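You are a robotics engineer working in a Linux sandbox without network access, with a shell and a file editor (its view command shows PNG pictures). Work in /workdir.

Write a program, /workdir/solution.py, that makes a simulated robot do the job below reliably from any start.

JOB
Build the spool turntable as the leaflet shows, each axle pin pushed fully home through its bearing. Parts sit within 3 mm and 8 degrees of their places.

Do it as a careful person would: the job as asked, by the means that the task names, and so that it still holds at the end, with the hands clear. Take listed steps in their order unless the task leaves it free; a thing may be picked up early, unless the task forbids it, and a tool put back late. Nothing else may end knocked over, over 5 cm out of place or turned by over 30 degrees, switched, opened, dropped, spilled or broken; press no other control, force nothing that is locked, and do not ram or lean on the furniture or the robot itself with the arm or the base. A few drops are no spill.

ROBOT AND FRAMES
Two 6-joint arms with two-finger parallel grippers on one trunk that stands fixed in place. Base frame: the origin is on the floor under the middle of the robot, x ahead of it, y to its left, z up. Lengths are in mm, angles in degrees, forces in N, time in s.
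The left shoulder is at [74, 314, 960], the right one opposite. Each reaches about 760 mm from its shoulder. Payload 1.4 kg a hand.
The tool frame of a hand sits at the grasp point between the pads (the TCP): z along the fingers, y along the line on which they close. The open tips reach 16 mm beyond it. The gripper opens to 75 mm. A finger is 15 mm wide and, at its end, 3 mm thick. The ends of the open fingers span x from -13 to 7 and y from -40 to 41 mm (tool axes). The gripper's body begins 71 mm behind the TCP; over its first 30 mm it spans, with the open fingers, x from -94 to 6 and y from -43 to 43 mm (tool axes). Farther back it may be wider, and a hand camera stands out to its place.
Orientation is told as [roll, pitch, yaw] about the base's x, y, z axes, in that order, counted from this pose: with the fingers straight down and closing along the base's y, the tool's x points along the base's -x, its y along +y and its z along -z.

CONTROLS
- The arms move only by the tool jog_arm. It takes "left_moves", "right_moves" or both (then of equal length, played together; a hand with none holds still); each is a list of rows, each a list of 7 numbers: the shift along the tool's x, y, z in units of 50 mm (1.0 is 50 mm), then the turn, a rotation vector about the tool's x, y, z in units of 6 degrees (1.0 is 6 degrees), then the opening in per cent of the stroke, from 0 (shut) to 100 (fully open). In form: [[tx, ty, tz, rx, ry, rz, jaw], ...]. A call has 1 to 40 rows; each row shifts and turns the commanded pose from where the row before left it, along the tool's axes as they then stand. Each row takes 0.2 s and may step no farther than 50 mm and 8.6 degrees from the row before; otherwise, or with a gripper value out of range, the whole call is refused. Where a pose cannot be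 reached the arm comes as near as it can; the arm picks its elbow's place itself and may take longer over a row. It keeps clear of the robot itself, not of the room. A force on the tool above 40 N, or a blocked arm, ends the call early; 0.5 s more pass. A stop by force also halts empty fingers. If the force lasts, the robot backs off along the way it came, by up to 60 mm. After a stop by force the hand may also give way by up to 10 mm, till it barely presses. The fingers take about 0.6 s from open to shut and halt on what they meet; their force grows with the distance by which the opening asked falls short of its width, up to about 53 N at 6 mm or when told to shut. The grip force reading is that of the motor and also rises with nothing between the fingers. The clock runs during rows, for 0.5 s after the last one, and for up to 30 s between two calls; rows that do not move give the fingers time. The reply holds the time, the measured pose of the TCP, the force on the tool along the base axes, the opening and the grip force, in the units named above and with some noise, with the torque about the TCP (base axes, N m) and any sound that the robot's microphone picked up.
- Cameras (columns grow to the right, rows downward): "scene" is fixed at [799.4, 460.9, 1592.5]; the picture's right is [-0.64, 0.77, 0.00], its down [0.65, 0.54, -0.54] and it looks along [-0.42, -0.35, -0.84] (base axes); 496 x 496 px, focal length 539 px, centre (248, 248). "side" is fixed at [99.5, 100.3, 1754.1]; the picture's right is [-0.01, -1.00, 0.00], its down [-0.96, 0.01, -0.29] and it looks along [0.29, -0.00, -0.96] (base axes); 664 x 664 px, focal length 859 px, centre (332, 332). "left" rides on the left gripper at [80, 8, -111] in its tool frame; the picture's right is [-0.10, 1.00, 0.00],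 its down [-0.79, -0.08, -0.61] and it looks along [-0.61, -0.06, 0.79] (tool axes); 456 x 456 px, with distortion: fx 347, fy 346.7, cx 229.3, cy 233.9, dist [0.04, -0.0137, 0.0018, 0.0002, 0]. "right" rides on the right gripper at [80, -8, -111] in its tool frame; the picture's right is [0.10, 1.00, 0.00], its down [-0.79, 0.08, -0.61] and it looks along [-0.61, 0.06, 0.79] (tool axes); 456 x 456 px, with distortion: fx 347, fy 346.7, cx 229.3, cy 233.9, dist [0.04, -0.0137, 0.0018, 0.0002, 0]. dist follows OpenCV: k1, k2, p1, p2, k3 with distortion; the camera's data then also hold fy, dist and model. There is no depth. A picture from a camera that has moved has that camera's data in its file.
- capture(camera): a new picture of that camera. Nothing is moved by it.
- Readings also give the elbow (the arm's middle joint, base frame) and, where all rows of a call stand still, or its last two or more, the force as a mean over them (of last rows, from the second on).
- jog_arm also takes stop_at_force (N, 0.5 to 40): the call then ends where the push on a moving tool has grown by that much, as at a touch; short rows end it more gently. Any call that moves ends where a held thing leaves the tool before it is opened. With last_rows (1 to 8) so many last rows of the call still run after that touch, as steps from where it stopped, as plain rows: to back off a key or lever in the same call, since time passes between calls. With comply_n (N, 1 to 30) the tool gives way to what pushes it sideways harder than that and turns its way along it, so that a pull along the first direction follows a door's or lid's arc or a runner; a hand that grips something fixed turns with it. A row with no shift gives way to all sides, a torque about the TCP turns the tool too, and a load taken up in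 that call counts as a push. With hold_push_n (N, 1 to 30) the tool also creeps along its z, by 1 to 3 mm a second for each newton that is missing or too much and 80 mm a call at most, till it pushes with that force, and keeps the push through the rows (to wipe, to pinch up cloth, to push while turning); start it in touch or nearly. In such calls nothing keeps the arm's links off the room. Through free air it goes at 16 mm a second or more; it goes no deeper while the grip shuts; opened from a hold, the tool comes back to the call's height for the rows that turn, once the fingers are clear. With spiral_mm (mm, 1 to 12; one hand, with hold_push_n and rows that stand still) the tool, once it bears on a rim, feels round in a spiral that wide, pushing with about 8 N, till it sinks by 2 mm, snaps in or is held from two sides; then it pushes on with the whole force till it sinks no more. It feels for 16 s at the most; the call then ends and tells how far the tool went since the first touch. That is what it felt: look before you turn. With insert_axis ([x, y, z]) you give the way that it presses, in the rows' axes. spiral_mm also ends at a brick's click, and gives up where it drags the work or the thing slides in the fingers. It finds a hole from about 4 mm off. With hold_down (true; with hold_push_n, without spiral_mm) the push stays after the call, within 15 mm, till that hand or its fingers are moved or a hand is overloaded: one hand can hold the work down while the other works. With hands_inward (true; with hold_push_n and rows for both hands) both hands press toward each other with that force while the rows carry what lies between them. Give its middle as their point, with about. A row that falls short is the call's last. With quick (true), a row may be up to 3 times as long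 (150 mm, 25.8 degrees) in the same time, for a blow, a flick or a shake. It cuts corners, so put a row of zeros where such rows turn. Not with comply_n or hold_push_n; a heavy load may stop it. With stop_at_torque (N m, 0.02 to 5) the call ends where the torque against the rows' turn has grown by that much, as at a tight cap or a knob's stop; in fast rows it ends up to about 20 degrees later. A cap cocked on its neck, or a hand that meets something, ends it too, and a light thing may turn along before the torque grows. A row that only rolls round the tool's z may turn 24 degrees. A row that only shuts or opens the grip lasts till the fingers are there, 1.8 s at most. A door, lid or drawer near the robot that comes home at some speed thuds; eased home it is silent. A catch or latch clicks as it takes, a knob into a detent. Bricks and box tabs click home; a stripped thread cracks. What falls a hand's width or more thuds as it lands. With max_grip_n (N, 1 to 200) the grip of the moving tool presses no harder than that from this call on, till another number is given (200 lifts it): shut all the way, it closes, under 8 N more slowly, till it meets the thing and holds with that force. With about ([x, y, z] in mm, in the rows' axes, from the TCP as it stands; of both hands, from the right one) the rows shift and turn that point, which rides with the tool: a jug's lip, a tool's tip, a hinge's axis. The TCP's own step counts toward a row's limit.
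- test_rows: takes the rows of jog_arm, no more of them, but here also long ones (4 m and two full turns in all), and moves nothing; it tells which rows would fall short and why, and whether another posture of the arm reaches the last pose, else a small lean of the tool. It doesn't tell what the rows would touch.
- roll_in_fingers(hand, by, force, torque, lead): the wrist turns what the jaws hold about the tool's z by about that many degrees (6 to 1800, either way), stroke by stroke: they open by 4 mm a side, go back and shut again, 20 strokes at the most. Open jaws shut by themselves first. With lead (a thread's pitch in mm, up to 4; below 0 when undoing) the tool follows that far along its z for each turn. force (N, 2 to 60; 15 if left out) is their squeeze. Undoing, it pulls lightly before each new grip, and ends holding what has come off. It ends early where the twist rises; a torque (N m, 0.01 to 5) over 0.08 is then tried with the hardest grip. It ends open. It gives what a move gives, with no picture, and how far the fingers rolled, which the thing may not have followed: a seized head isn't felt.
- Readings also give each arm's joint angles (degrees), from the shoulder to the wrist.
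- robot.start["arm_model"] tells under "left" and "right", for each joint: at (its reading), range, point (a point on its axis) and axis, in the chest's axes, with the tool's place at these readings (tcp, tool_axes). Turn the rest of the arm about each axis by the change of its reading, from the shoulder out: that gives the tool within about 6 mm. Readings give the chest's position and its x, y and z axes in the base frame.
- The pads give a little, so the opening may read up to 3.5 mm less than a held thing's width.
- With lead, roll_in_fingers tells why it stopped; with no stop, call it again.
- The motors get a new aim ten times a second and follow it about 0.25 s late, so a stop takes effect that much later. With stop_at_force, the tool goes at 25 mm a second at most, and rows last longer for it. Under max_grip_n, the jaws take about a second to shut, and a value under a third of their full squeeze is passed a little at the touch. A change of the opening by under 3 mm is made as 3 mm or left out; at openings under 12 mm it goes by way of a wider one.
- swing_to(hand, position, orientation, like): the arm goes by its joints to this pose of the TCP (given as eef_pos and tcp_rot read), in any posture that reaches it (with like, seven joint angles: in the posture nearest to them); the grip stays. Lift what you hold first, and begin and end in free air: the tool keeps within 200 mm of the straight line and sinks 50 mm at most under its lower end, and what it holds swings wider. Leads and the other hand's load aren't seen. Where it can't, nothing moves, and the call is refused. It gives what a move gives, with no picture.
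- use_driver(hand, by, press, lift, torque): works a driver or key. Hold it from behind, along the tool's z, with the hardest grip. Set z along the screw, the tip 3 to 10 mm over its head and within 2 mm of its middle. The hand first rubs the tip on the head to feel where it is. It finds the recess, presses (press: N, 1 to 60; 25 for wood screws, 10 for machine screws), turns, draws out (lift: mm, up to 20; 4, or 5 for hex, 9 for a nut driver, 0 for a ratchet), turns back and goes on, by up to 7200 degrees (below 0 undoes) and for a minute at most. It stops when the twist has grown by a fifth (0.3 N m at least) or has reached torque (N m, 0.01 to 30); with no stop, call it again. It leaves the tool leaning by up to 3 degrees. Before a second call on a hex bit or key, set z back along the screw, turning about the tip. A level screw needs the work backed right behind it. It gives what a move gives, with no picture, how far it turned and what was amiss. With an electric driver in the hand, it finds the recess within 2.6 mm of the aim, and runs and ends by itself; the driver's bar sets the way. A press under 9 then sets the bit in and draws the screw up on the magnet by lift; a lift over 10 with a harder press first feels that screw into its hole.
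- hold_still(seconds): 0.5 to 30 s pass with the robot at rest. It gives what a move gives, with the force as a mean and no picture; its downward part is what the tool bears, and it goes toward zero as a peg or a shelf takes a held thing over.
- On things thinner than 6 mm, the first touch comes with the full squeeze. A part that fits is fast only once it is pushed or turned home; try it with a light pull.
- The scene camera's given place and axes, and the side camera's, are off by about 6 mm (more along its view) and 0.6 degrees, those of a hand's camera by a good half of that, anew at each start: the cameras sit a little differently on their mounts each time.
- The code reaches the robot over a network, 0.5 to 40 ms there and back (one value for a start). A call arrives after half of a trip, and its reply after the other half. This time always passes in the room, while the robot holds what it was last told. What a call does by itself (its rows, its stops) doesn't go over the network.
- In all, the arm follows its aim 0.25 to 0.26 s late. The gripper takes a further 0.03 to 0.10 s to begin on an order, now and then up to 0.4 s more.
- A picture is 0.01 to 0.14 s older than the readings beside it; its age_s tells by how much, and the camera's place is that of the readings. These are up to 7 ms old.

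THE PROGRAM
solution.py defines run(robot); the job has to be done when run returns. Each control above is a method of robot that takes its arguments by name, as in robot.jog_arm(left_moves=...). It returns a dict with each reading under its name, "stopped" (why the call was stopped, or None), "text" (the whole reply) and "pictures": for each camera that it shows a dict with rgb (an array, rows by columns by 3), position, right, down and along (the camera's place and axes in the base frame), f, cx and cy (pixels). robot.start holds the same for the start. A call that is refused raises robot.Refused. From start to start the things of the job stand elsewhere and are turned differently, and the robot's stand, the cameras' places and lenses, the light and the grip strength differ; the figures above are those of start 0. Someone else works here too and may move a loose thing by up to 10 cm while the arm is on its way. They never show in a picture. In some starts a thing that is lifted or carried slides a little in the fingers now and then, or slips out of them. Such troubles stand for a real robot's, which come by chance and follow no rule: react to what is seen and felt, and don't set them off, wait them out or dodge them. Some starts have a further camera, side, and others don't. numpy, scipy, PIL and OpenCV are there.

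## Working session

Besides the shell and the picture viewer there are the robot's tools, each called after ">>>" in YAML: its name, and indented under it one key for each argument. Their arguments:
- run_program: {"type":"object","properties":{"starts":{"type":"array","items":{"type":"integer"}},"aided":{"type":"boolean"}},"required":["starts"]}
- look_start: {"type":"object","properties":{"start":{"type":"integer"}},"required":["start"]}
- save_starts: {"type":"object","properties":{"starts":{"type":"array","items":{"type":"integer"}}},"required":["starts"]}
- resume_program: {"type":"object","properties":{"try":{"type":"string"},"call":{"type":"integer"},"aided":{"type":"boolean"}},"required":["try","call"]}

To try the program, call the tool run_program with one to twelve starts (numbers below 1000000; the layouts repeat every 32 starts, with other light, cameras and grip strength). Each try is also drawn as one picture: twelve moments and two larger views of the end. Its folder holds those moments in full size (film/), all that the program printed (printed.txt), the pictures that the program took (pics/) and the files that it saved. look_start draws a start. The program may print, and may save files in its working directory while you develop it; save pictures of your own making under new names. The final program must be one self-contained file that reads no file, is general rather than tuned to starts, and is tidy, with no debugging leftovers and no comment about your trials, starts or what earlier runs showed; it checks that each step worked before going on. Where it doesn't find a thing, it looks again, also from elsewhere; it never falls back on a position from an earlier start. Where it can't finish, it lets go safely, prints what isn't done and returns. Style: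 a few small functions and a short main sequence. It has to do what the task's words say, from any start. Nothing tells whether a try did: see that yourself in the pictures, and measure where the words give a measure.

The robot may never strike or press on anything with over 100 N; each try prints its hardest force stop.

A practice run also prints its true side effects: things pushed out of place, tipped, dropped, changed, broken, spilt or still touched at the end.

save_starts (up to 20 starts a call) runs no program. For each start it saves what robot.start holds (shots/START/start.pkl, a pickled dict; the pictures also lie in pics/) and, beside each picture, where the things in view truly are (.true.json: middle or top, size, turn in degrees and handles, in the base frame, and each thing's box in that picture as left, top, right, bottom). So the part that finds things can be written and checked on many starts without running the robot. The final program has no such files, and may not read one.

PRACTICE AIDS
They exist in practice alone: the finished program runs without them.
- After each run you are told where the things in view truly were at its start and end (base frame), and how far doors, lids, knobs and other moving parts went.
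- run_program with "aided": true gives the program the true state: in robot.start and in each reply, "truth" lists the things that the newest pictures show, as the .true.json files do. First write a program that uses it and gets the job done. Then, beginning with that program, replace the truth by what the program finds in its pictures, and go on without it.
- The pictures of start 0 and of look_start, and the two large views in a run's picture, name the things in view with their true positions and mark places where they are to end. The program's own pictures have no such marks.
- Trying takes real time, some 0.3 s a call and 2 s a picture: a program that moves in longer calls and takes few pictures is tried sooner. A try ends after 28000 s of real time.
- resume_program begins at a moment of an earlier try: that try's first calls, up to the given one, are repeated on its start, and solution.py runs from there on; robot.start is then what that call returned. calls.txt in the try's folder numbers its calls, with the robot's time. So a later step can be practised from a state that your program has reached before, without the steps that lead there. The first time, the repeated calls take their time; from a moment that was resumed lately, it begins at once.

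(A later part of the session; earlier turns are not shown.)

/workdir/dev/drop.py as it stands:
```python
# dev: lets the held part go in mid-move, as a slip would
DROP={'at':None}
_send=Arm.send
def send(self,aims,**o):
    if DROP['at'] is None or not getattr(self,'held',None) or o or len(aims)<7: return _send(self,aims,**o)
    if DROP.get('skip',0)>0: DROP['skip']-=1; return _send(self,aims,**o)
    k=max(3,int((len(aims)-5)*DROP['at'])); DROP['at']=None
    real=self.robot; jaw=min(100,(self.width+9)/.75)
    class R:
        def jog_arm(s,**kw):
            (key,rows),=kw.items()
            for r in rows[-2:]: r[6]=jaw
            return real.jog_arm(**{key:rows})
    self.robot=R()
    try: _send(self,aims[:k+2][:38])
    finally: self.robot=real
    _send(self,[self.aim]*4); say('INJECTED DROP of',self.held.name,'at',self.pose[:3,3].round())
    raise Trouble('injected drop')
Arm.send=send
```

```bash
cd /workdir && wc -l src/*.py && cat mk.sh && ls dev
```

```text
   68 src/a_geometry.py
  144 src/b_shapes.py
  236 src/c_vision.py
  148 src/d_arm.py
  202 src/e_hands.py
  428 src/f_steps.py
   30 src/g_main.py
 1256 total
#!/bin/bash
cat src/[a-g]_*.py dev/trace.py dev/drop.py dev/$1.py > solution.py && python3 -c "import ast;ast.parse(open('solution.py').read())"
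a2.py
a4.py
a4b.py
a5.py
bundle.py
cal_base.py
cal_base2.py
cal_fing.py
cal_rest.py
cal_rest2.py
drop.py
ds.py
dv.py
e1.py
e2.py
e3.py
e4.py
e5.py
e6.py
e7.py
hs.py
lib0.py
lib1.py
m1.py
m2.py
m3.py
m4.py
mont.py
pins.py
plot.py
reach.py
show.sh
sub.py
sumry.py
t1.py
t2.py
t3.py
t4.py
t5.py
t6.py
t7.py
t8.py
t9.py
t9b.py
trace.py
tru.py
vis.py
x1.py
x2.py
zoom.py
```

```bash
cd /workdir && cat src/a_geometry.py src/b_shapes.py
```

```text
"""Builds the spool turntable: three upright bearings, three axle pins, the centre bearing, the platter.

Every part is found by fitting its edges in the pictures of the hand cameras, and each hand is steered
by what it sees. Lengths are in mm, angles in degrees, poses are 4x4 matrices.
"""
from contextlib import suppress
from functools import lru_cache
from itertools import combinations, product

import cv2
import numpy as np
from numpy.linalg import inv, norm
from scipy.spatial import ConvexHull
from scipy.spatial.transform import Rotation

TABLE = 730.0


class Trouble(Exception):
    """A step did not work out."""


# ---------------------------------------------------------------- poses

def frame(rotation, place):
    pose = np.eye(4)
    pose[:3, :3], pose[:3, 3] = rotation, place
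    return pose


def twist(six):
    """The pose of a shift and a rotation vector."""
    return frame(cv2.Rodrigues(np.radians(np.array(six[3:], float)))[0], six[:3])


def untwist(pose):
    return np.r_[pose[:3, 3], Rotation.from_matrix(pose[:3, :3]).as_rotvec(degrees=True)]


def at(x=0, y=0, z=0, yaw=0):
    return twist([x, y, z, 0, 0, yaw])


def pitched(angle):
    return twist([0, 0, 0, 0, angle, 0])


def apply(pose, points):
    return np.asarray(points, float) @ pose[:3, :3].T + pose[:3, 3]


def direction(vector):
    return np.degrees(np.arctan2(vector[1], vector[0]))


def wrap(angle, period=360):
    return (angle + period / 2) % period - period / 2


def hand(place, heading, lean):
    """The tool pose whose fingers point down, tilted by `lean` toward `heading`."""
    return at(*place, heading) @ pitched(180 - lean)


def raised(pose, height):
    return at(z=height) @ pose


# ---------------------------------------------------------------- shapes of the parts

def box(xs, ys, zs):
    return np.array(list(product(xs, ys, zs)), float)


def lathe(profile, corners=32):
    """Points of a body of revolution about z, from (radius, height) pairs."""
    turn = np.arange(corners) * 2 * np.pi / corners
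    return np.vstack([np.c_[r * np.cos(turn), r * np.sin(turn), np.full(corners, z)] for r, z in profile])


class Shape:
    """The edges of convex bodies and of rings (pose, radius) on their faces; `screens` are bodies that hide them."""

    def __init__(self, name, colour, hulls, rings=(), gap=1.0, symmetry=360, screens=()):
        self.name, self.colour, self.hulls, self.rings, self.symmetry = name, colour, hulls, rings, symmetry
        self.radius = max(norm(hull[:, :2], axis=1).max() for hull in hulls)
        self.faces = [np.unique(ConvexHull(corners).equations.round(5), axis=0) for corners in (*hulls, *screens)]
        edges = []
        for corners in hulls:
            hull = ConvexHull(corners)
            normals = hull.equations[:, :3]
            edges += [(*corners[np.delete(hull.simplices[f], k)], normals[f], normals[g])
                      for (f, k), g in np.ndenumerate(hull.neighbors) if g > f and normals[f] @ normals[g] < 0.99995]
        for pose, radius in rings:
            points = apply(pose, lathe([(radius, 0.01)], 24))
            edges += [(a, b, pose[:3, 2], pose[:3, 2] / 2) for a, b in zip(points, np.roll(points, 1, axis=0))]
        samples = []
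        for a, b, one, other in edges:
            count = max(1, round(norm(b - a) / gap))
            samples += [(a + (b - a) * (i + 0.5) / count, (b - a) / norm(b - a), one, other) for i in range(count)]
        self.points, self.tangents, self.one, self.other = np.array(samples).transpose(1, 0, 2)
        self.ring = norm(self.other, axis=1) < 0.6

    def visible(self, eye, outline=False):
        """Indices of the edge points seen from `eye`, or of those on the outline alone."""
        rays = self.points - eye
        one, other = (self.one * rays).sum(1) < 0, (self.other * rays).sum(1) < 0
        sharp = (self.one * self.other).sum(1) < 0.9
        grazed = (self.one * rays).sum(1) > -0.15 * norm(rays, axis=1)
        index = np.flatnonzero((one != other) | (one & sharp & ~(self.ring & grazed) & (not outline)))
        for faces in self.faces:
            slope = rays[index] @ faces[:, :3].T + 1e-9
            hit = -(faces[:, :3] @ eye + faces[:, 3] + 0.05) / slope
            enter, leave = np.where(slope < 0, hit, 0).max(1), np.where(slope > 0, hit, np.inf).min(1)
            index = index[(enter >= leave) | ((enter > 1) & (not outline))]
        return index

    def distance(self, points):
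        """About how far the nearest of these points is from the bodies; below 0 it is inside one."""
        return min((points @ faces[:, :3].T + faces[:, 3]).max(1).min() for faces in self.faces)


def base_shape():
    hulls = [lathe([(60, 0), (60, 4), (59, 5)], 96), lathe([(12, 5), (6, 23)]), lathe([(6, 23), (6, 28)]),
             lathe([(3.9, 28), (3.9, 36), (2.9, 37)], 24)]
    rings = []
    for fork in FORKS:
        for side in (-1, 1):
            wall = [(10 + (side < 0), -12), (10 + (side < 0), 7), (5, 7), (4, 6), (4, -12)]
            hulls += [apply(fork, [(side * x, y, z) for x, z in wall for y in (-8, 8)]),
                      apply(fork, box((-4, 4), (side * 10.5, side * 13), (-12, -5.35)))]
        rings += [(fork @ at(x) @ pitched(90 * side), radius)
                  for x, side, radius in ((10, 1, 5.2), (4, -1, 4.2), (-4, 1, 5.2), (-11, -1, 4.2))]
    return Shape("base", "teal", hulls, rings, symmetry=120)


def stand_shape():
    rails = [apply(slot, box((-13, 13), (side * 4.3, side * 8.2), (-12, -5))) for slot in SLOTS for side in (-1, 1)]
    pedestal = apply(PEDESTAL, lathe([(6, -13.5), (6, -3.5)]))
    return Shape("bearing stand", "wood", [box((-90, 90), (-25, 25), (0, 8)), *rails, pedestal], gap=1.5)


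def pin_shape():
    """A pin lies along x, with the middle of its head at the origin."""
    shank = apply(pitched(90), lathe([(3.8, 7), (3.8, 27), (2.6, 28.1)], 24))
    return Shape("pin", "yellow", [box(*[(-6.75, 6.75)] * 3), shank], gap=0.7)


def bearing_shape(name, pose):
    rings = [(pose @ pitched(turn) @ at(z=3.5), radius) for turn in (0, 180) for radius in (9.3, 6.1, 4)]
    return Shape(name, "red", [apply(pose, lathe([(10.9, -3.4), (10.9, 3.4)], 48))], rings, symmetry=1)


@lru_cache
def finger_shape(width):
    tip = [(6.25, 0.1, 14.3), (6.25, 2.8, 14.3), (-5.8, -0.2, 13), (-5.8, 2.8, 13), (6.6, 7.5, -13),
           (6.6, 1.5, -13), (-40, 1.2, -26), (-40, 4, -26)]
    root = [(6.6, 7.5, -13), (6.6, 2, -13), (6.9, 22.6, -50), (6.9, 3, -50), (-30, 3, -45), (-20, 3, -20)]
    return Shape("fingers", "dark", [np.add(part, (0, width / 2, 0)) * (1, side, 1)
                                     for part in (tip, root) for side in (-1, 1)])


@lru_cache
def hand_shape(width):
    """The fingers with the gripper's body and its camera, roughly."""
    finger = np.vstack([box((-3, 7), (0, 3), (15,)), box((-94, 7), (0, 28), (-71,))]) + (0, width / 2, 0)
    camera = apply(at(*CAMERA) @ pitched(-38), box(*[(-20, 20)] * 3))
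    return Shape("hand", "dark", [finger, finger * (1, -1, 1), box((-94, 7), (-43, 43), (-71, -130)), camera], gap=3)


class Seat:
    """A place for a small part on a large one, and whether the part is there."""

    def __init__(self, holder, part, pose):
        self.holder, self.part, self.pose, self.filled = holder, part, pose, holder is not BASE
        screens = [apply(inv(pose), hull) for hull in holder.hulls]
        self.shape = Shape(part.name, part.colour, part.hulls, part.rings, 0.7, screens=screens)


@lru_cache
def assembly(holder, seats):
    """A large part together with the small parts in these seats."""
    hulls = [apply(seat.pose, hull) for seat in seats for hull in seat.part.hulls]
    rings = [(seat.pose @ pose, radius) for seat in seats for pose, radius in seat.part.rings]
    return Shape(holder.name, holder.colour, [*holder.hulls, *hulls], [*holder.rings, *rings])


def loaded(holder):
    return assembly(holder, tuple(seat for seat in SEATS if seat.holder is holder and seat.filled))


CAMERA = np.array([80, 0, -111])    # in the tool's axes

# The origins of the large parts lie on the table. A fork's x points outward.
FORKS = [at(yaw=turn) @ at(46, 0, 17) for turn in (0, 120, 240)]
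SLOTS = [at(x, 0, 20, 90) for x in (24, -22, -68)]
PEDESTAL = at(68, 0, 21.5)

BASE, STAND, PIN = base_shape(), stand_shape(), pin_shape()
WHEEL = bearing_shape("upright bearing", twist([0, 0, 0, 90, 0, 0]))
BEARING = bearing_shape("flat bearing", at())
BOARD = Shape("pin board", "wood", [box((-70, 70), (-28, 28), (0, 8)), box((-70, 70), (8.3, 16.2), (8, 11))], gap=1.5)
PLATTER = Shape("platter", "orange", [lathe([(70, 0), (70, 4)], 96), lathe([(25, 4), (25, 27), (21, 33)], 48)],
                [(at(z=33), 11.2)], symmetry=1)
HOLDERS, SMALL = (BASE, STAND, BOARD), (WHEEL, PIN, BEARING)

STOCK = [*(Seat(STAND, WHEEL, slot) for slot in SLOTS), Seat(STAND, BEARING, PEDESTAL),
         *(Seat(BOARD, PIN, at(x, -10, 15, 90)) for x in (46, -46, 0))]
WHEEL_SEATS = [Seat(BASE, WHEEL, fork @ at(yaw=90)) for fork in FORKS]
PIN_SEATS = [Seat(BASE, PIN, fork @ at(17, 0, 0, 180)) for fork in FORKS]
POST = Seat(BASE, BEARING, at(z=31.5))
SEATS = [*STOCK, *WHEEL_SEATS, *PIN_SEATS, POST]
```

```bash
cd /workdir && cat src/c_vision.py
```

```text
# ---------------------------------------------------------------- pictures

COLOURS = {"teal": (160, 200, 0.17), "orange": (10, 32, 0.16), "wood": (30, 75, 0.11),
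           "yellow": (36, 66, 0.24), "red": (-25, 12, 0.2)}    # hue from, hue to, least saturation
WIDE = (7, 5, 4, 3, 2, 1.5)                                   # how far (pixels) each round of a wide fit seeks an edge


def sample(image, pixels):
    pixels = pixels.astype(np.float32)
    return cv2.remap(image, pixels[..., 0], pixels[..., 1], cv2.INTER_LINEAR)


def white_point(image):
    """The commonest pale tint, which is that of the grey table."""
    value = image.max(2)
    pale = np.vstack([image[(value > 50) & (value < 240) & (image.min(2) > 0.6 * value)][::9], np.ones(3)])
    tints = pale / pale.mean(1, keepdims=True)
    kinds, counts = np.unique((40 * tints).round(), axis=0, return_counts=True)
    return np.median(tints[norm(tints - kinds[counts.argmax()] / 40, axis=1) < 0.05], axis=0).astype(np.float32)


class View:
    """A hand camera's picture, with the camera's pose in the frame in which poses are wanted."""

    def __init__(self, picture, pose):
        self.pose = pose
        self.lens = np.array([[picture["f"], 0, picture["cx"]], [0, picture["fy"], picture["cy"]], [0, 0, 1]])
        self.distortion = np.array(picture["dist"], float)
        self.image = cv2.GaussianBlur(picture["rgb"].astype(np.float32), (0, 0), 0.6)
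        self.free = np.ones(self.image.shape[:2], np.float32)
        smooth = cv2.GaussianBlur(self.image, (0, 0), 0.8)
        self.hue, self.saturation, value = cv2.split(cv2.cvtColor(smooth / white_point(smooth), cv2.COLOR_RGB2HSV))
        self.dark = value < 0.2 * np.percentile(value, 95)

    def mask(self, colour):
        if colour == "dark":
            return self.dark.astype(np.float32)
        low, high, least = COLOURS[colour]
        return (((self.hue - low) % 360 < high - low) & (self.saturation > least) & ~self.dark).astype(np.float32)

    def share(self, colour, pose, points):
        """The share of these points that show the colour."""
        return float(sample(self.mask(colour), self.project(pose, points)[None]).mean())

    def project(self, pose, points):
        x, y, z = apply(inv(self.pose) @ pose, points).T
        x, y = x / np.maximum(z, 1), y / np.maximum(z, 1)
        k1, k2, p1, p2, k3 = self.distortion
        r2 = np.minimum(x * x + y * y, 1.5)
        gain = 1 + r2 * (k1 + r2 * (k2 + r2 * k3)) + 2 * (p1 * y + p2 * x)
        return np.c_[x * gain + p2 * r2, y * gain + p1 * r2] * self.lens.diagonal()[:2] + self.lens[:2, 2]

    def hide(self, hulls, pose):
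        """Leaves out of all fits what these bodies cover."""
        for hull in hulls:
            outline = cv2.convexHull(self.project(pose, hull).clip(-2000, 2000).round().astype(np.int32))
            cv2.fillConvexPoly(self.free, outline, 0)
            cv2.polylines(self.free, [outline], True, 0, 3)

    def edges(self, shape, pose, reach, image, outline):
        """Model points, the picture edges nearest to them, the edges' normals and their weights."""
        index = shape.visible(apply(inv(pose), self.pose[:3, 3]), outline)
        index = index[sample(self.free, self.project(pose, shape.points)[None])[0, index] > 0.99]
        if len(index) < 12:
            return None
        points, pixels = shape.points[index], self.project(pose, shape.points[index])
        along = self.project(pose, points + 0.1 * shape.tangents[index]) - pixels
        normals = along[:, ::-1] * (1, -1) / (norm(along, axis=1, keepdims=True) + 1e-9)
        offsets = np.arange(-reach - 1.5, reach + 1.6, 0.5)
        lines = pixels[:, None] + normals[:, None] * offsets[:, None]
        profiles, free = sample(image, lines).reshape(*lines.shape[:2], -1), sample(self.free, lines) > 0.99
        slope = norm(profiles[:, 2:] - profiles[:, :-2], axis=2) * (free[:, 2:] & free[:, :-2])
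        a, b, c, offsets = slope[:, :-2], slope[:, 1:-1], slope[:, 2:], offsets[2:-2]
        peaks = b * ((b >= a) & (b > c) & (a > 0) & (c > 0)) * np.exp(-1.5 * (offsets / reach) ** 2)
        best = np.arange(len(index)), peaks.argmax(1)
        a, b, c = a[best], b[best], c[best]
        weights = np.clip((b - 3) / 12, 0, 1) * (peaks[best] > 0)
        offset = (offsets[best[1]] + 0.25 * (a - c) / np.minimum(a - 2 * b + c, -1e-6)) * (weights > 0)
        return points, pixels + normals * offset[:, None], normals, weights

    def fit(self, shape, guess, spread, reaches=(5, 4, 3, 2, 1.5), outline=False):
        """Draws the shape onto the picture's edges; gives its pose and the share of its edges that match."""
        image = 100 * cv2.GaussianBlur(self.mask(shape.colour), (0, 0), 1) if outline else self.image
        pose, prior = guess, np.diag(1 / np.square(spread))
        for reach in reaches:
            found = self.edges(shape, pose, reach, image, outline)
            if found is None:
                return pose, 0.0
            points, targets, normals, weights = found
            for _ in range(4):
                misses = ((targets - self.project(pose, points)) * normals).sum(1)
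                trust = 0.3 * weights / (1 + (misses / (0.3 * reach)) ** 2) / max(1, reach / 2) ** 2
                seen = inv(self.pose) @ pose
                spots = apply(seen, points)
                shifts = np.c_[normals, -(normals * spots[:, :2]).sum(1) / spots[:, 2]] @ seen[:3, :3]
                shifts *= self.lens[0, 0] / spots[:, 2:]
                slopes = np.c_[shifts, np.radians(np.cross(points, shifts))]
                pull = slopes.T @ (trust * misses) - prior @ untwist(inv(guess) @ pose)
                pose = pose @ twist(np.linalg.solve(slopes.T @ (slopes * trust[:, None]) + prior, pull))
        return pose, float(np.mean(weights * (abs(misses) < 0.8)) * min(1, len(points) / (3 * shape.radius)))

    def search(self, shape, guess, reach, turns=(0,)):
        """Slides the shape's silhouette over the plane of the guess to where it covers its colour best."""
        cell, eye = shape.radius / 45, apply(inv(guess), self.pose[:3, 3])
        half, size = 75, 75 + int(reach / cell)
        grid = (np.indices((2 * size + 1,) * 2).T - size) * cell
        pixels = self.project(guess, np.c_[grid.reshape(-1, 2), np.zeros(grid.size // 2)]).reshape(grid.shape)
        colour, free = sample(self.mask(shape.colour) * self.free, pixels), sample(self.free * ~self.dark, pixels)
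        best = -np.inf, guess
        for turn in turns:
            inside = np.zeros((2 * half + 1,) * 2, np.float32)
            for hull in shape.hulls:
                rays = apply(at(yaw=turn), hull) - eye
                shadow = (eye[:2] - rays[:, :2] * eye[2] / rays[:, 2:]) / cell + half
                cv2.fillConvexPoly(inside, cv2.convexHull(shadow.clip(-999, 999).round().astype(np.int32)), 1)
            around = cv2.dilate(inside, np.ones((13, 13))) - inside
            score = (cv2.matchTemplate(colour, 2 * inside - around, cv2.TM_CCORR)
                     - cv2.matchTemplate(free, inside, cv2.TM_CCORR)) / inside.sum()
            _, top, _, place = cv2.minMaxLoc(score)
            if top > best[0]:
                best = top, guess @ at(*(np.array(place) - size + half) * cell, 0, turn)
        return best


def best_of(fits):
    return max(fits, key=lambda fit: fit[1], default=(None, 0))


def track(view, shape, guess, reach=40):
    """The pose of a large part that lies within `reach` mm of the guess, and how well it fits."""
    turn = 5 if shape.symmetry > 1 else 0.01

    def best(starts):
        return best_of(view.fit(loaded(shape), pose, (10, 10, 5, 1.5, 1.5, turn), WIDE) for pose in starts)

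    roughs = [view.search(shape, raised(guess, rise), reach)[1] for rise in (0, -7, 7, -14, 14)]
    pose, quality = best([guess] + [view.fit(shape, rough, (10, 10, 4, 1.5, 1.5, turn), (14, 10, 7, 5, 3), outline=True)[0]
                                    for rough in roughs])
    for _ in range(3):
        ray = 0.05 * (pose - view.pose)[:3, 3]
        others = [at(yaw=-6), at(yaw=6)] if shape is BASE else [at(3), at(-3), at(0, 4), at(0, -4)]
        other, merit = best([at(*ray) @ pose, at(*-ray) @ pose] + [pose @ other for other in others])
        if merit < quality + 0.02:
            break
        pose, quality = other, merit
    return pose, quality


def load_seen(view, shape, pose):
    """How well each small part fits the picture at its place on this holder."""
    return [view.fit(seat.shape, pose @ seat.pose, (1, 1, 1, 1, 1, 1), (2, 1.5))[1]
            for seat in STOCK if seat.holder is shape]


def discover(view, shape):
    """The pose of a large part that stands anywhere in plain view, however turned, or None."""
    holder, ray = shape in (STAND, BOARD), view.pose[:3, :3] @ (0, -0.3, 1)
    table = at(*view.pose[:3, 3] + ray * (TABLE - view.pose[2, 3]) / ray[2])
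    score, pose = view.search(shape, table, 400, range(0, 180, 6) if holder else (0,))
    if score < 0.55:
        return None
    pose = view.fit(shape, view.search(shape, pose, 20)[1], (8, 8, 10, 2, 2, 5), (8, 6, 4, 3), outline=True)[0]
    fits = [view.fit(shape, pose @ at(yaw=turn), (4, 4, 6, 2, 2, 2), (3, 2, 1.5))
            for turn in range(0, shape.symmetry, 180 if holder else 5)]
    merits = [quality + sum(load_seen(view, shape, turned)) / 3 for turned, quality in fits]
    pose, quality = view.fit(shape, fits[np.argmax(merits)][0], (10, 10, 10, 3, 3, 5))
    if quality < 0.52 or view.search(shape, pose, 3)[0] < (0.85 if shape is PLATTER else 0.68):
        return None
    if holder:
        return pose if np.ptp(merits) > 0.1 and max(load_seen(view, shape, pose)) > 0.6 else None
    return pose if pose[0, 3] < 690 else None    # farther off stands the leaflet with its drawings


def seen_in(view, seat, base):
    """How far the part in this seat of the base stands out of it, or None if it is not there."""
    home, pin = base @ seat.pose, seat.part is PIN
    starts = [twist([-gap, 0, 0, roll, 0, 0]) for gap in range(0, 18, 2) for roll in (-22, 0, 22)] if pin else [at()]
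    spread = (2, 0.5, 0.5, 10, 1, 1) if pin else (1.5, 1.5, 1.5, 2, 2, 2)
    pose, quality = best_of(view.fit(seat.shape, home @ start, spread, (3, 2, 1.5)) for start in starts)
    shift = (inv(home) @ pose)[:3, 3]
    if pin:
        return -shift[0] if quality > 0.45 and colour_shown(view, PIN, pose) > 0.6 else None
    empty = seat.part is WHEEL and view.share("teal", home, box((-4, 0, 4), (-1, 1), (7,))) > 0.5
    return norm(shift) if quality > 0.52 and norm(shift) < 3 and not empty else None


def colour_shown(view, part, pose):
    """The share of a pin's head, or of a bearing's seal, that shows its colour."""
    if part is PIN:
        return view.share("yellow", pose, box(*[(-3, 0, 3)] * 3))
    return max(view.share("red", pose @ face, lathe([(7.7, 0)])) for face, _ in part.rings[::3])


def fit_loose(view, part, guess):
    """The pose of a loose small part, and a merit made up of its edges and its colour."""
    pose, quality = view.fit(part, guess, (5, 5, 5, 3, 3, 6), WIDE)
    return pose, 0.7 * quality + 0.3 * colour_shown(view, part, pose), part


def follow(view, part, guess):
    """The pose of a loose small part that lies within some 15 mm of the guess, and its merit."""
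    for step in (8, 3):
        shifts = product((-step, 0, step), repeat=2)
        guess, merit, _ = best_of(fit_loose(view, part, at(*view.pose[:3, :2] @ shift) @ guess) for shift in shifts)
    return guess, merit


def loose_parts(view, part, table):
    """Fits a small part, in each way in which it can rest, to each blot of its colour."""
    mask = (view.mask(part.colour) * view.free).astype(np.uint8)
    if part is PIN:
        mask = cv2.erode(mask * (view.saturation > 0.42), np.ones((4, 4)))    # leaves out most of the wood
        rests = [(PIN, at(yaw=yaw) @ at(-6)) for yaw in range(0, 360, 30)]
        rests += [(PIN, at(yaw=yaw) @ pitched(-90)) for yaw in (0, 30, 60)]
    else:
        rests = [(BEARING, at(z=-3)), *((WHEEL, at(yaw=yaw) @ at(0, 3)) for yaw in range(0, 360, 15))]
    _, _, sizes, centres = cv2.connectedComponentsWithStats(cv2.dilate(mask, np.ones((13, 13))))
    for centre in centres[(sizes[:, 4] > 220) & (sizes[:, 4] < 6000)]:
        ray = view.pose[:3, :3] @ (*cv2.undistortPoints(centre, view.lens, view.distortion).ravel(), 1)
        place = at(*view.pose[:3, 3] + ray * (table + 10 - view.pose[2, 3]) / min(ray[2], -0.05))
        fits = sorted((fit_loose(view, shape, place @ rest) for shape, rest in rests), key=lambda fit: fit[1])
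        yield best_of((*follow(view, shape, pose), shape) for pose, _, shape in fits[-3:])


def camera_mount(picture, tool, width):
    """The camera's pose in the tool, from where its own fingers stand in the picture."""
    axes = Rotation.from_matrix(np.c_[picture["right"], picture["down"], picture["along"]]).as_matrix()
    view = View(picture, inv(tool) @ frame(axes, picture["position"]))
    view.free[300:] = 0
    fingers, spread = finger_shape(round(width)), (4, 4, 4, 0.15, 0.15, 0.15)
    view.mask = lambda colour: np.log(view.image.max(2) + 10)
    fits = [view.fit(fingers, at(*start), spread, (9, 7, 5, 3, 2, 1.5), outline=True)
            for start in product((-5, 0, 5), (-4, 0, 4), (0,))]
    return inv(best_of(fits)[0]) @ view.pose
```

```bash
cd /workdir && cat src/d_arm.py src/e_hands.py
```

```text
# ---------------------------------------------------------------- arms

JOINTS = [0, 1, 3, 4, 5, 6]
FRICTION = np.array([0.4, 1.4, 0.85, 0.7, 0.55, 0.5])    # how far each joint trails its command
SCATTER = np.array([0.25, 0.14, 0.16, 0.16, 0.11, 0.11])  # how exactly each joint can be set
STEADY_ELBOW = 52                                         # a straighter arm is slow to come to rest
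TRUNK_FRONT, TRUNK_TOP = 200, 882                         # the camera has to stay before the trunk or above it


class Arm:
    """One arm: its kinematics, and moves that make up for the friction in its joints."""

    reply = None    # the newest readings, of both arms

    def __init__(self, robot, side):
        model, chest = robot.start["arm_model"][side], robot.start["chest position"]
        self.robot, self.side, Arm.reply = robot, side, robot.start
        self.zero, self.limits = np.array(model["at"])[JOINTS], np.array(model["range"])[JOINTS]
        self.pivots, self.axes = np.array(model["point"])[JOINTS] + chest, np.array(model["axis"])[JOINTS]
        self.axes /= norm(self.axes, axis=1, keepdims=True)
        axes = Rotation.from_matrix(np.transpose(model["tool_axes"])).as_matrix()
        self.tool = frame(axes, np.add(model["tcp"], chest))
        self.tilt = np.eye(3)    # how the tool is truly tilted from where it is read
        self.aim, self.jaw = self.joints, 100.0
        self.bias, self.band = np.zeros(6), FRICTION.copy()

    @property
    def pose(self):
        turn = Rotation.from_euler("xyz", self.reply[self.side + "_tcp_rot"], degrees=True).as_matrix()
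        return frame(self.tilt @ turn, self.reply[self.side + "_eef_pos"]) @ pitched(180)

    @property
    def joints(self):
        return self.solve(self.pose, np.array(self.reply[self.side + "_joint angles"])[JOINTS])[0]

    @property
    def width(self):
        return self.reply[self.side + "_gripper_width"]

    def facing(self, place):
        """The heading from the shoulder to a place."""
        return direction(np.subtract(place[:2], self.pivots[0, :2]))

    def forward(self, joints):
        """The tool pose at these joint angles, and its Jacobian in the tool's axes."""
        pose, axes, pivots = np.eye(4), [], []
        for axis, pivot, angle in zip(self.axes, self.pivots, np.radians(joints - self.zero)):
            axes.append(pose[:3, :3] @ axis)
            pivots.append(apply(pose, pivot))
            turn = cv2.Rodrigues(axis * angle)[0]
            pose = pose @ frame(turn, pivot - turn @ pivot)
        pose = pose @ self.tool
        shifts = np.radians(np.cross(axes, pose[:3, 3] - pivots))
        return pose, np.c_[shifts @ pose[:3, :3], axes @ pose[:3, :3]].T

    def as_read(self, pose):
        return frame(self.tilt.T @ pose[:3, :3], pose[:3, 3])

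    def solve(self, goal, joints, margin=0.0):
        """The joint angles that come nearest to the goal, and whether they reach it."""
        low, high = self.limits[:, 0] + margin, self.limits[:, 1] - margin
        high[2] -= 2 * margin
        for _ in range(40):
            pose, jacobian = self.forward(joints)
            error = untwist(inv(pose) @ self.as_read(goal))
            if norm(error) < 0.005:
                return joints, True
            step = np.linalg.solve(jacobian.T @ jacobian + 0.01 * np.eye(6), jacobian.T @ error)
            joints = np.clip(joints + step / max(1, abs(step).max() / 20), low, high)
        return joints, False

    def ease(self, *goals):
        """How well the arm reaches all these poses: 0 not at all, 1 with the elbow well bent."""
        bend = STEADY_ELBOW
        for goal in goals:
            joints, reached = self.solve(goal, np.array([-self.facing(goal[:3, 3]), 30, 100, 30, 90, 0]), 5)
            camera = apply(self.as_read(goal), CAMERA)
            if not reached or (camera[0] < TRUNK_FRONT and camera[2] < TRUNK_TOP):
                return 0
            bend = min(bend, joints[2])
        return bend / STEADY_ELBOW

    def send(self, aims, **options):
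        """Commands these joint angles in turn, a row each where the step allows it."""
        rows = []
        for aim in aims:
            step = untwist(inv(self.forward(self.aim)[0]) @ self.forward(aim)[0])
            count = int(max(norm(step[:3]) / 48, norm(step[3:]) / 8.4)) + 1
            turn = twist(step / count)[:3, :3]
            for i in range(count):
                shift = step[:3] / count @ np.linalg.matrix_power(turn, i)
                rows.append([float(v) for v in (*shift / 50, *step[3:] / count / 6, self.jaw)])
            self.aim = aim
        for i in range(0, len(rows), 40):
            Arm.reply = self.robot.jog_arm(**{self.side + "_moves": rows[i:i + 40]}, **options)
            if self.reply["stopped"] or "out of reach" in self.reply["text"]:
                self.aim = self.joints
                raise Trouble(self.reply["stopped"] or f"the {self.side} arm fell short")

    def drive(self, path, learn=(0, 0)):
        """Follows a path of joint angles, leading each moving joint by its friction."""
        steps = np.diff(path, axis=0)
        leads = np.sign(steps) * (np.ptp(path, axis=0) > 0.05) * self.band
        rest = 9 if path[:, 2].min() < STEADY_ELBOW - 8 else 1
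        aims = [path[0] + 0.8 * leads[0], *(path[1:] + leads), *[path[-1] + leads[-1]] * 3, *[path[-1]] * rest]
        self.send(aims + self.bias)
        short = np.clip(path[-1] - self.joints, -1.5, 1.5) * (leads[-1] != 0)
        self.bias = np.clip(self.bias + learn[0] * short, -2.5, 2.5)
        self.band = np.clip(self.band + learn[1] * short * np.sign(leads[-1]), 0.5 * FRICTION, 1.6 * FRICTION)

    def move(self, *goals, pace=30.0, touching=False):
        """Goes through the goals in straight lines, about `pace` mm a row, and eases into each."""
        path, start = [self.joints], self.pose
        for goal in goals:
            step = untwist(inv(start) @ goal)
            count = int(max(norm(step[:3]), 5 * norm(step[3:])) / pace) + 3
            for share in np.sin(np.linspace(-0.3, 0.5, count + 1)[1:] * np.pi):
                joints, reached = self.solve(start @ twist(step * (share + 0.809) / 1.809), path[-1], 2.5)
                path.append(joints)
            if not reached:
                raise Trouble(f"the {self.side} hand cannot reach {goal[:3, 3].round()}")
            start = goal
        self.drive(np.array(path), (0, 0) if touching else (0.7, 0.05))

    def nudge(self, goal, point, tolerance):
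        """Brings `point` (a pose in the tool) to where `goal` puts it, with as few joints as will do."""
        for _ in range(6):
            joints = self.joints
            there = self.forward(joints)[0] @ point
            error = untwist(inv(there) @ self.as_read(goal) @ point) / tolerance
            if abs(error).max() < 1:
                return
            effect = np.transpose([untwist(inv(there) @ self.forward(joints + unit)[0] @ point) / tolerance
                                   for unit in np.eye(6)])
            plans = []
            for used in np.array(list(product((0, 1), repeat=6))[1:]):
                step = np.linalg.lstsq(effect * used, error, rcond=None)[0] * used
                plans.append((norm(effect @ step - error) ** 2 + norm(effect * used * SCATTER) ** 2, step))
            step = min(plans, key=lambda plan: plan[0])[1]
            self.drive(joints + np.outer([0, 0.5, 0.85, 1], step), (0.35, 0.25))

    def grip(self, width, force=200):
        """Sets the opening (mm) and returns the width at which the fingers halt."""
        self.jaw = min(100.0, width / 0.75)
        self.send([self.aim] * (7 if width == 0 else 3), max_grip_n=force)
        return self.width


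# ---------------------------------------------------------------- seeing hands

TIP = np.array([4, 0, 14.5])    # the end of the fingers, in the tool's axes
LIFT = 60                       # how far over its work a hand travels
LEANS = (15, 20, 25, 30, 35, 40, 44)
PARKS = {"left": ((270, 380, 960), 0, 5), "right": ((270, -380, 960), 0, 5)}
VANTAGES = {"left": [((320, 220, 1000), 0, 10), ((350, 40, 1000), -20, 15), ((440, 180, 980), 0, 18),
                     ((250, 200, 1000), -10, 0), ((400, 330, 990), 0, 12), ((430, -40, 980), -20, 30)],
            "right": [((340, -190, 1000), 8, 10), ((390, -60, 990), 15, 18), ((270, -150, 1000), 10, 0),
                      ((420, -300, 990), 0, 14), ((300, -40, 1000), 25, 8)]}


def pinch(ahead, up, lean, heading=0):
    """The tool pose that has the ends of the fingers so far ahead of the origin and above it."""
    return at(yaw=heading) @ hand((ahead, 0, up), 0, lean) @ at(*-TIP)


class Hand(Arm):
    """An arm with its camera. Its readings are off by some degrees, so it keeps its own map of the parts."""

    def __init__(self, robot, side):
        super().__init__(robot, side)
        self.mount = self.held = self.taken = self.origin = None
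        self.known, self.missing = {}, {*HOLDERS, PLATTER}
        self.focus = np.eye(4)     # the pose in the tool that is steered: the held part, or the thing to be gripped
        self.bridge = np.eye(4)    # from the other hand's map to this one's

    def look(self):
        picture = self.robot.capture(camera=self.side)["pictures"][self.side]
        if self.mount is None:
            self.mount = camera_mount(picture, self.as_read(self.pose), self.width)
        view = View(picture, self.pose @ self.mount)
        view.free[365:] = 0
        view.hide(finger_shape(round(self.width)).hulls, self.pose)
        if self.held:
            self.check_held(view)
        return view

    def check_held(self, view):
        """Follows the held part as it sits, or slides, between the fingers."""
        if self.width < 3:
            raise Trouble(f"the {self.held.name} has slipped out")
        spread = (1, 0.01, 1, 0.01, 3, 0.01)
        pose, quality = view.fit(self.held, self.pose @ self.taken, spread)
        if self.pose[2, 3] > TABLE + 75:
            down = -self.pose[2, :3] * (1, 0, 1)
            slides = [at(*down * drop) @ self.taken @ pitched(turn) for drop in range(-6, 10, 3) for turn in (-14, 0, 14)]
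            slid, merit = best_of(view.fit(self.held, self.pose @ slide, spread) for slide in slides)
            if merit > max(0.5, quality + 0.17):
                pose, self.taken = slid, inv(self.pose) @ slid
        self.focus = inv(self.pose) @ pose
        view.hide(self.held.hulls, pose)

    def level(self, view, pose):
        """Sets the map upright by a part that stands on the table, and gives that part's pose anew."""
        turn = twist([0, 0, 0, *np.degrees(np.cross(pose[:3, 2], (0, 0, 1)))])
        righting = at(*self.pose[:3, 3]) @ turn @ at(*-self.pose[:3, 3])
        self.tilt, view.pose = turn[:3, :3] @ self.tilt, righting @ view.pose
        return righting @ pose

    def locate(self, shape):
        """Finds in a new picture a part that is about where it was last seen."""
        view = self.look()
        pose, quality = (follow if shape in SMALL else track)(view, shape, self.known[shape])
        if quality < 0.4:
            self.missing.add(shape)
            raise Trouble(f"the {shape.name} is not where it was")
        standing = shape in HOLDERS or (shape is PLATTER and pose[2, 3] < TABLE + 18 and pose[2, 2] > 0.99)
        self.known[shape] = self.level(view, pose) if standing else pose
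        return view

    def survey(self, *shapes):
        """Looks over the table, from one place after another, till none of these large parts is missing."""
        for vantage in VANTAGES[self.side] * 2:
            wanted = [shape for shape in shapes if shape in self.missing]
            if not wanted:
                return
            self.travel(hand(*vantage))
            view = self.look()
            for shape in wanted:
                pose = discover(view, shape)
                if pose is not None:
                    self.note(shape, self.level(view, pose))
        raise Trouble(f"the {wanted[0].name} is not to be seen")

    def note(self, shape, pose):
        """Enters a part in the map; the base keeps the order of its forks."""
        if shape is BASE and shape in self.known:
            pose = pose @ at(yaw=120 * round(direction((inv(pose) @ self.known[BASE])[:3, 0]) / 120))
        self.known[shape] = pose
        self.missing.discard(shape)

    def link(self, other):
        """Ties the two maps together at the base, which both hands have just seen."""
        turn = direction((inv(self.known[BASE]) @ other.known[BASE])[:3, 0])
        self.bridge = self.known[BASE] @ at(yaw=120 * round(turn / 120)) @ inv(other.known[BASE])
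        other.bridge = inv(self.bridge)

    def adopt(self, other, shape):
        self.known[shape] = self.bridge @ other.known[shape]
        self.missing.discard(shape)

    def rise(self):
        if self.pose[2, 3] < TABLE + 85:
            self.move(raised(self.pose, LIFT), pace=15)

    def travel(self, goal):
        self.rise()
        self.move(goal, pace=25 if self.held else 40)

    def park(self):
        self.travel(hand(*PARKS[self.side]))

    def choose(self, options, tools):
        """The first of the options whose tool poses the arm reaches best, also from above."""
        best = 0, None
        for option in options:
            ease = self.ease(*(raised(tool, height) for tool in tools(option) for height in (LIFT, 0)))
            best = max(best, (ease, option), key=lambda pair: pair[0])
            if ease == 1:
                break
        if not best[0]:
            raise Trouble(f"the {self.side} hand cannot reach its work")
        return best[1]

    def room(self, tool, width):
        """How far the hand, in this pose and with this opening, stays from the large parts and their loads."""
        body, gaps = hand_shape(round(width)), []
        for shape in (*HOLDERS, PLATTER):
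            pose, load = inv(tool) @ self.known[shape], loaded(shape)
            gaps += [body.distance(apply(pose, load.points)), load.distance(apply(inv(pose), body.points))]
        return min(gaps)

    def goal(self, shape, site):
        """The tool pose that puts the focus at a site of a part."""
        return self.known[shape] @ site @ inv(self.focus)

    def miss(self, shape, site):
        """Where the focus stands in the axes of that site."""
        return untwist(inv(self.known[shape] @ site) @ self.pose @ self.focus)

    def come_over(self, shape, site):
        """Travels to above a site of a part, and looks at the part from there."""
        for _ in range(3):
            goal = self.goal(shape, site)
            self.travel(raised(goal, LIFT))
            view = self.locate(shape)
            if norm((self.goal(shape, site) - goal)[:3, 3]) < 30:
                return view
        raise Trouble(f"the {shape.name} does not stay in its place")

    def steer(self, shape, site, tolerance, above=8):
        """Moves till the picture shows the focus at the site, within a tolerance in the site's axes."""
        self.move(raised(self.goal(shape, site), above), pace=12)
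        self.locate(shape)
        first = self.known[shape]
        for patience in (1, 1, 1, 1, 1.3, 1.3, 1.6, 1.6, 2, 2):
            miss = self.miss(shape, site)
            if (abs(miss) < patience * np.array(tolerance)).all():
                return
            if norm(miss[:3]) > 25 or norm((self.known[shape] - first)[:3, 3]) > 8:
                break
            if norm(miss[:3]) > 4:
                self.move(self.goal(shape, site), pace=4)
            self.nudge(self.goal(shape, site), self.focus, 0.75 * np.array(tolerance))
            self.locate(shape)
        raise Trouble(f"the {self.side} hand did not get into line with the {shape.name}")

    def approach(self, shape, site, grips, opening, tolerance):
        """Brings the open fingers to a site, in the first of the grips that suits the arm."""
        self.focus = inv(self.choose(grips, lambda grip: [self.known[shape] @ site @ grip]))
        self.grip(opening)
        self.come_over(shape, site)
        self.steer(shape, site, tolerance)

    def check_grip(self, least, most):
        """Opens the fingers again unless what they have met is of this width."""
        if not least < self.width < most:
            self.grip(min(75, most + 15))
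            raise Trouble(f"the {self.side} hand missed its grip")

    def hold(self, part, pose):
        """Notes that the part, seen at this pose, now sits squarely between the fingers."""
        seen = inv(self.pose) @ pose
        across = seen[:3, abs(seen[1, :3]).argmax()]
        square = twist([0, 0, 0, *np.degrees(np.cross(across, (0, np.sign(across[1]), 0)))])
        self.held, self.origin = part, self.pose
        self.focus = self.taken = frame((square @ seen)[:3, :3], seen[:3, 3] * (1, 0, 1))

    def let_go(self, opening):
        self.grip(opening)
        self.held = None

    def retire(self):
        """Sets down what the hand still holds where it came from, and gets out of the way."""
        if self.held:
            self.travel(raised(self.origin, LIFT))
            self.move(raised(self.origin, 3), pace=8, touching=True)
            self.let_go(min(75, self.width + 20))
        self.park()
```

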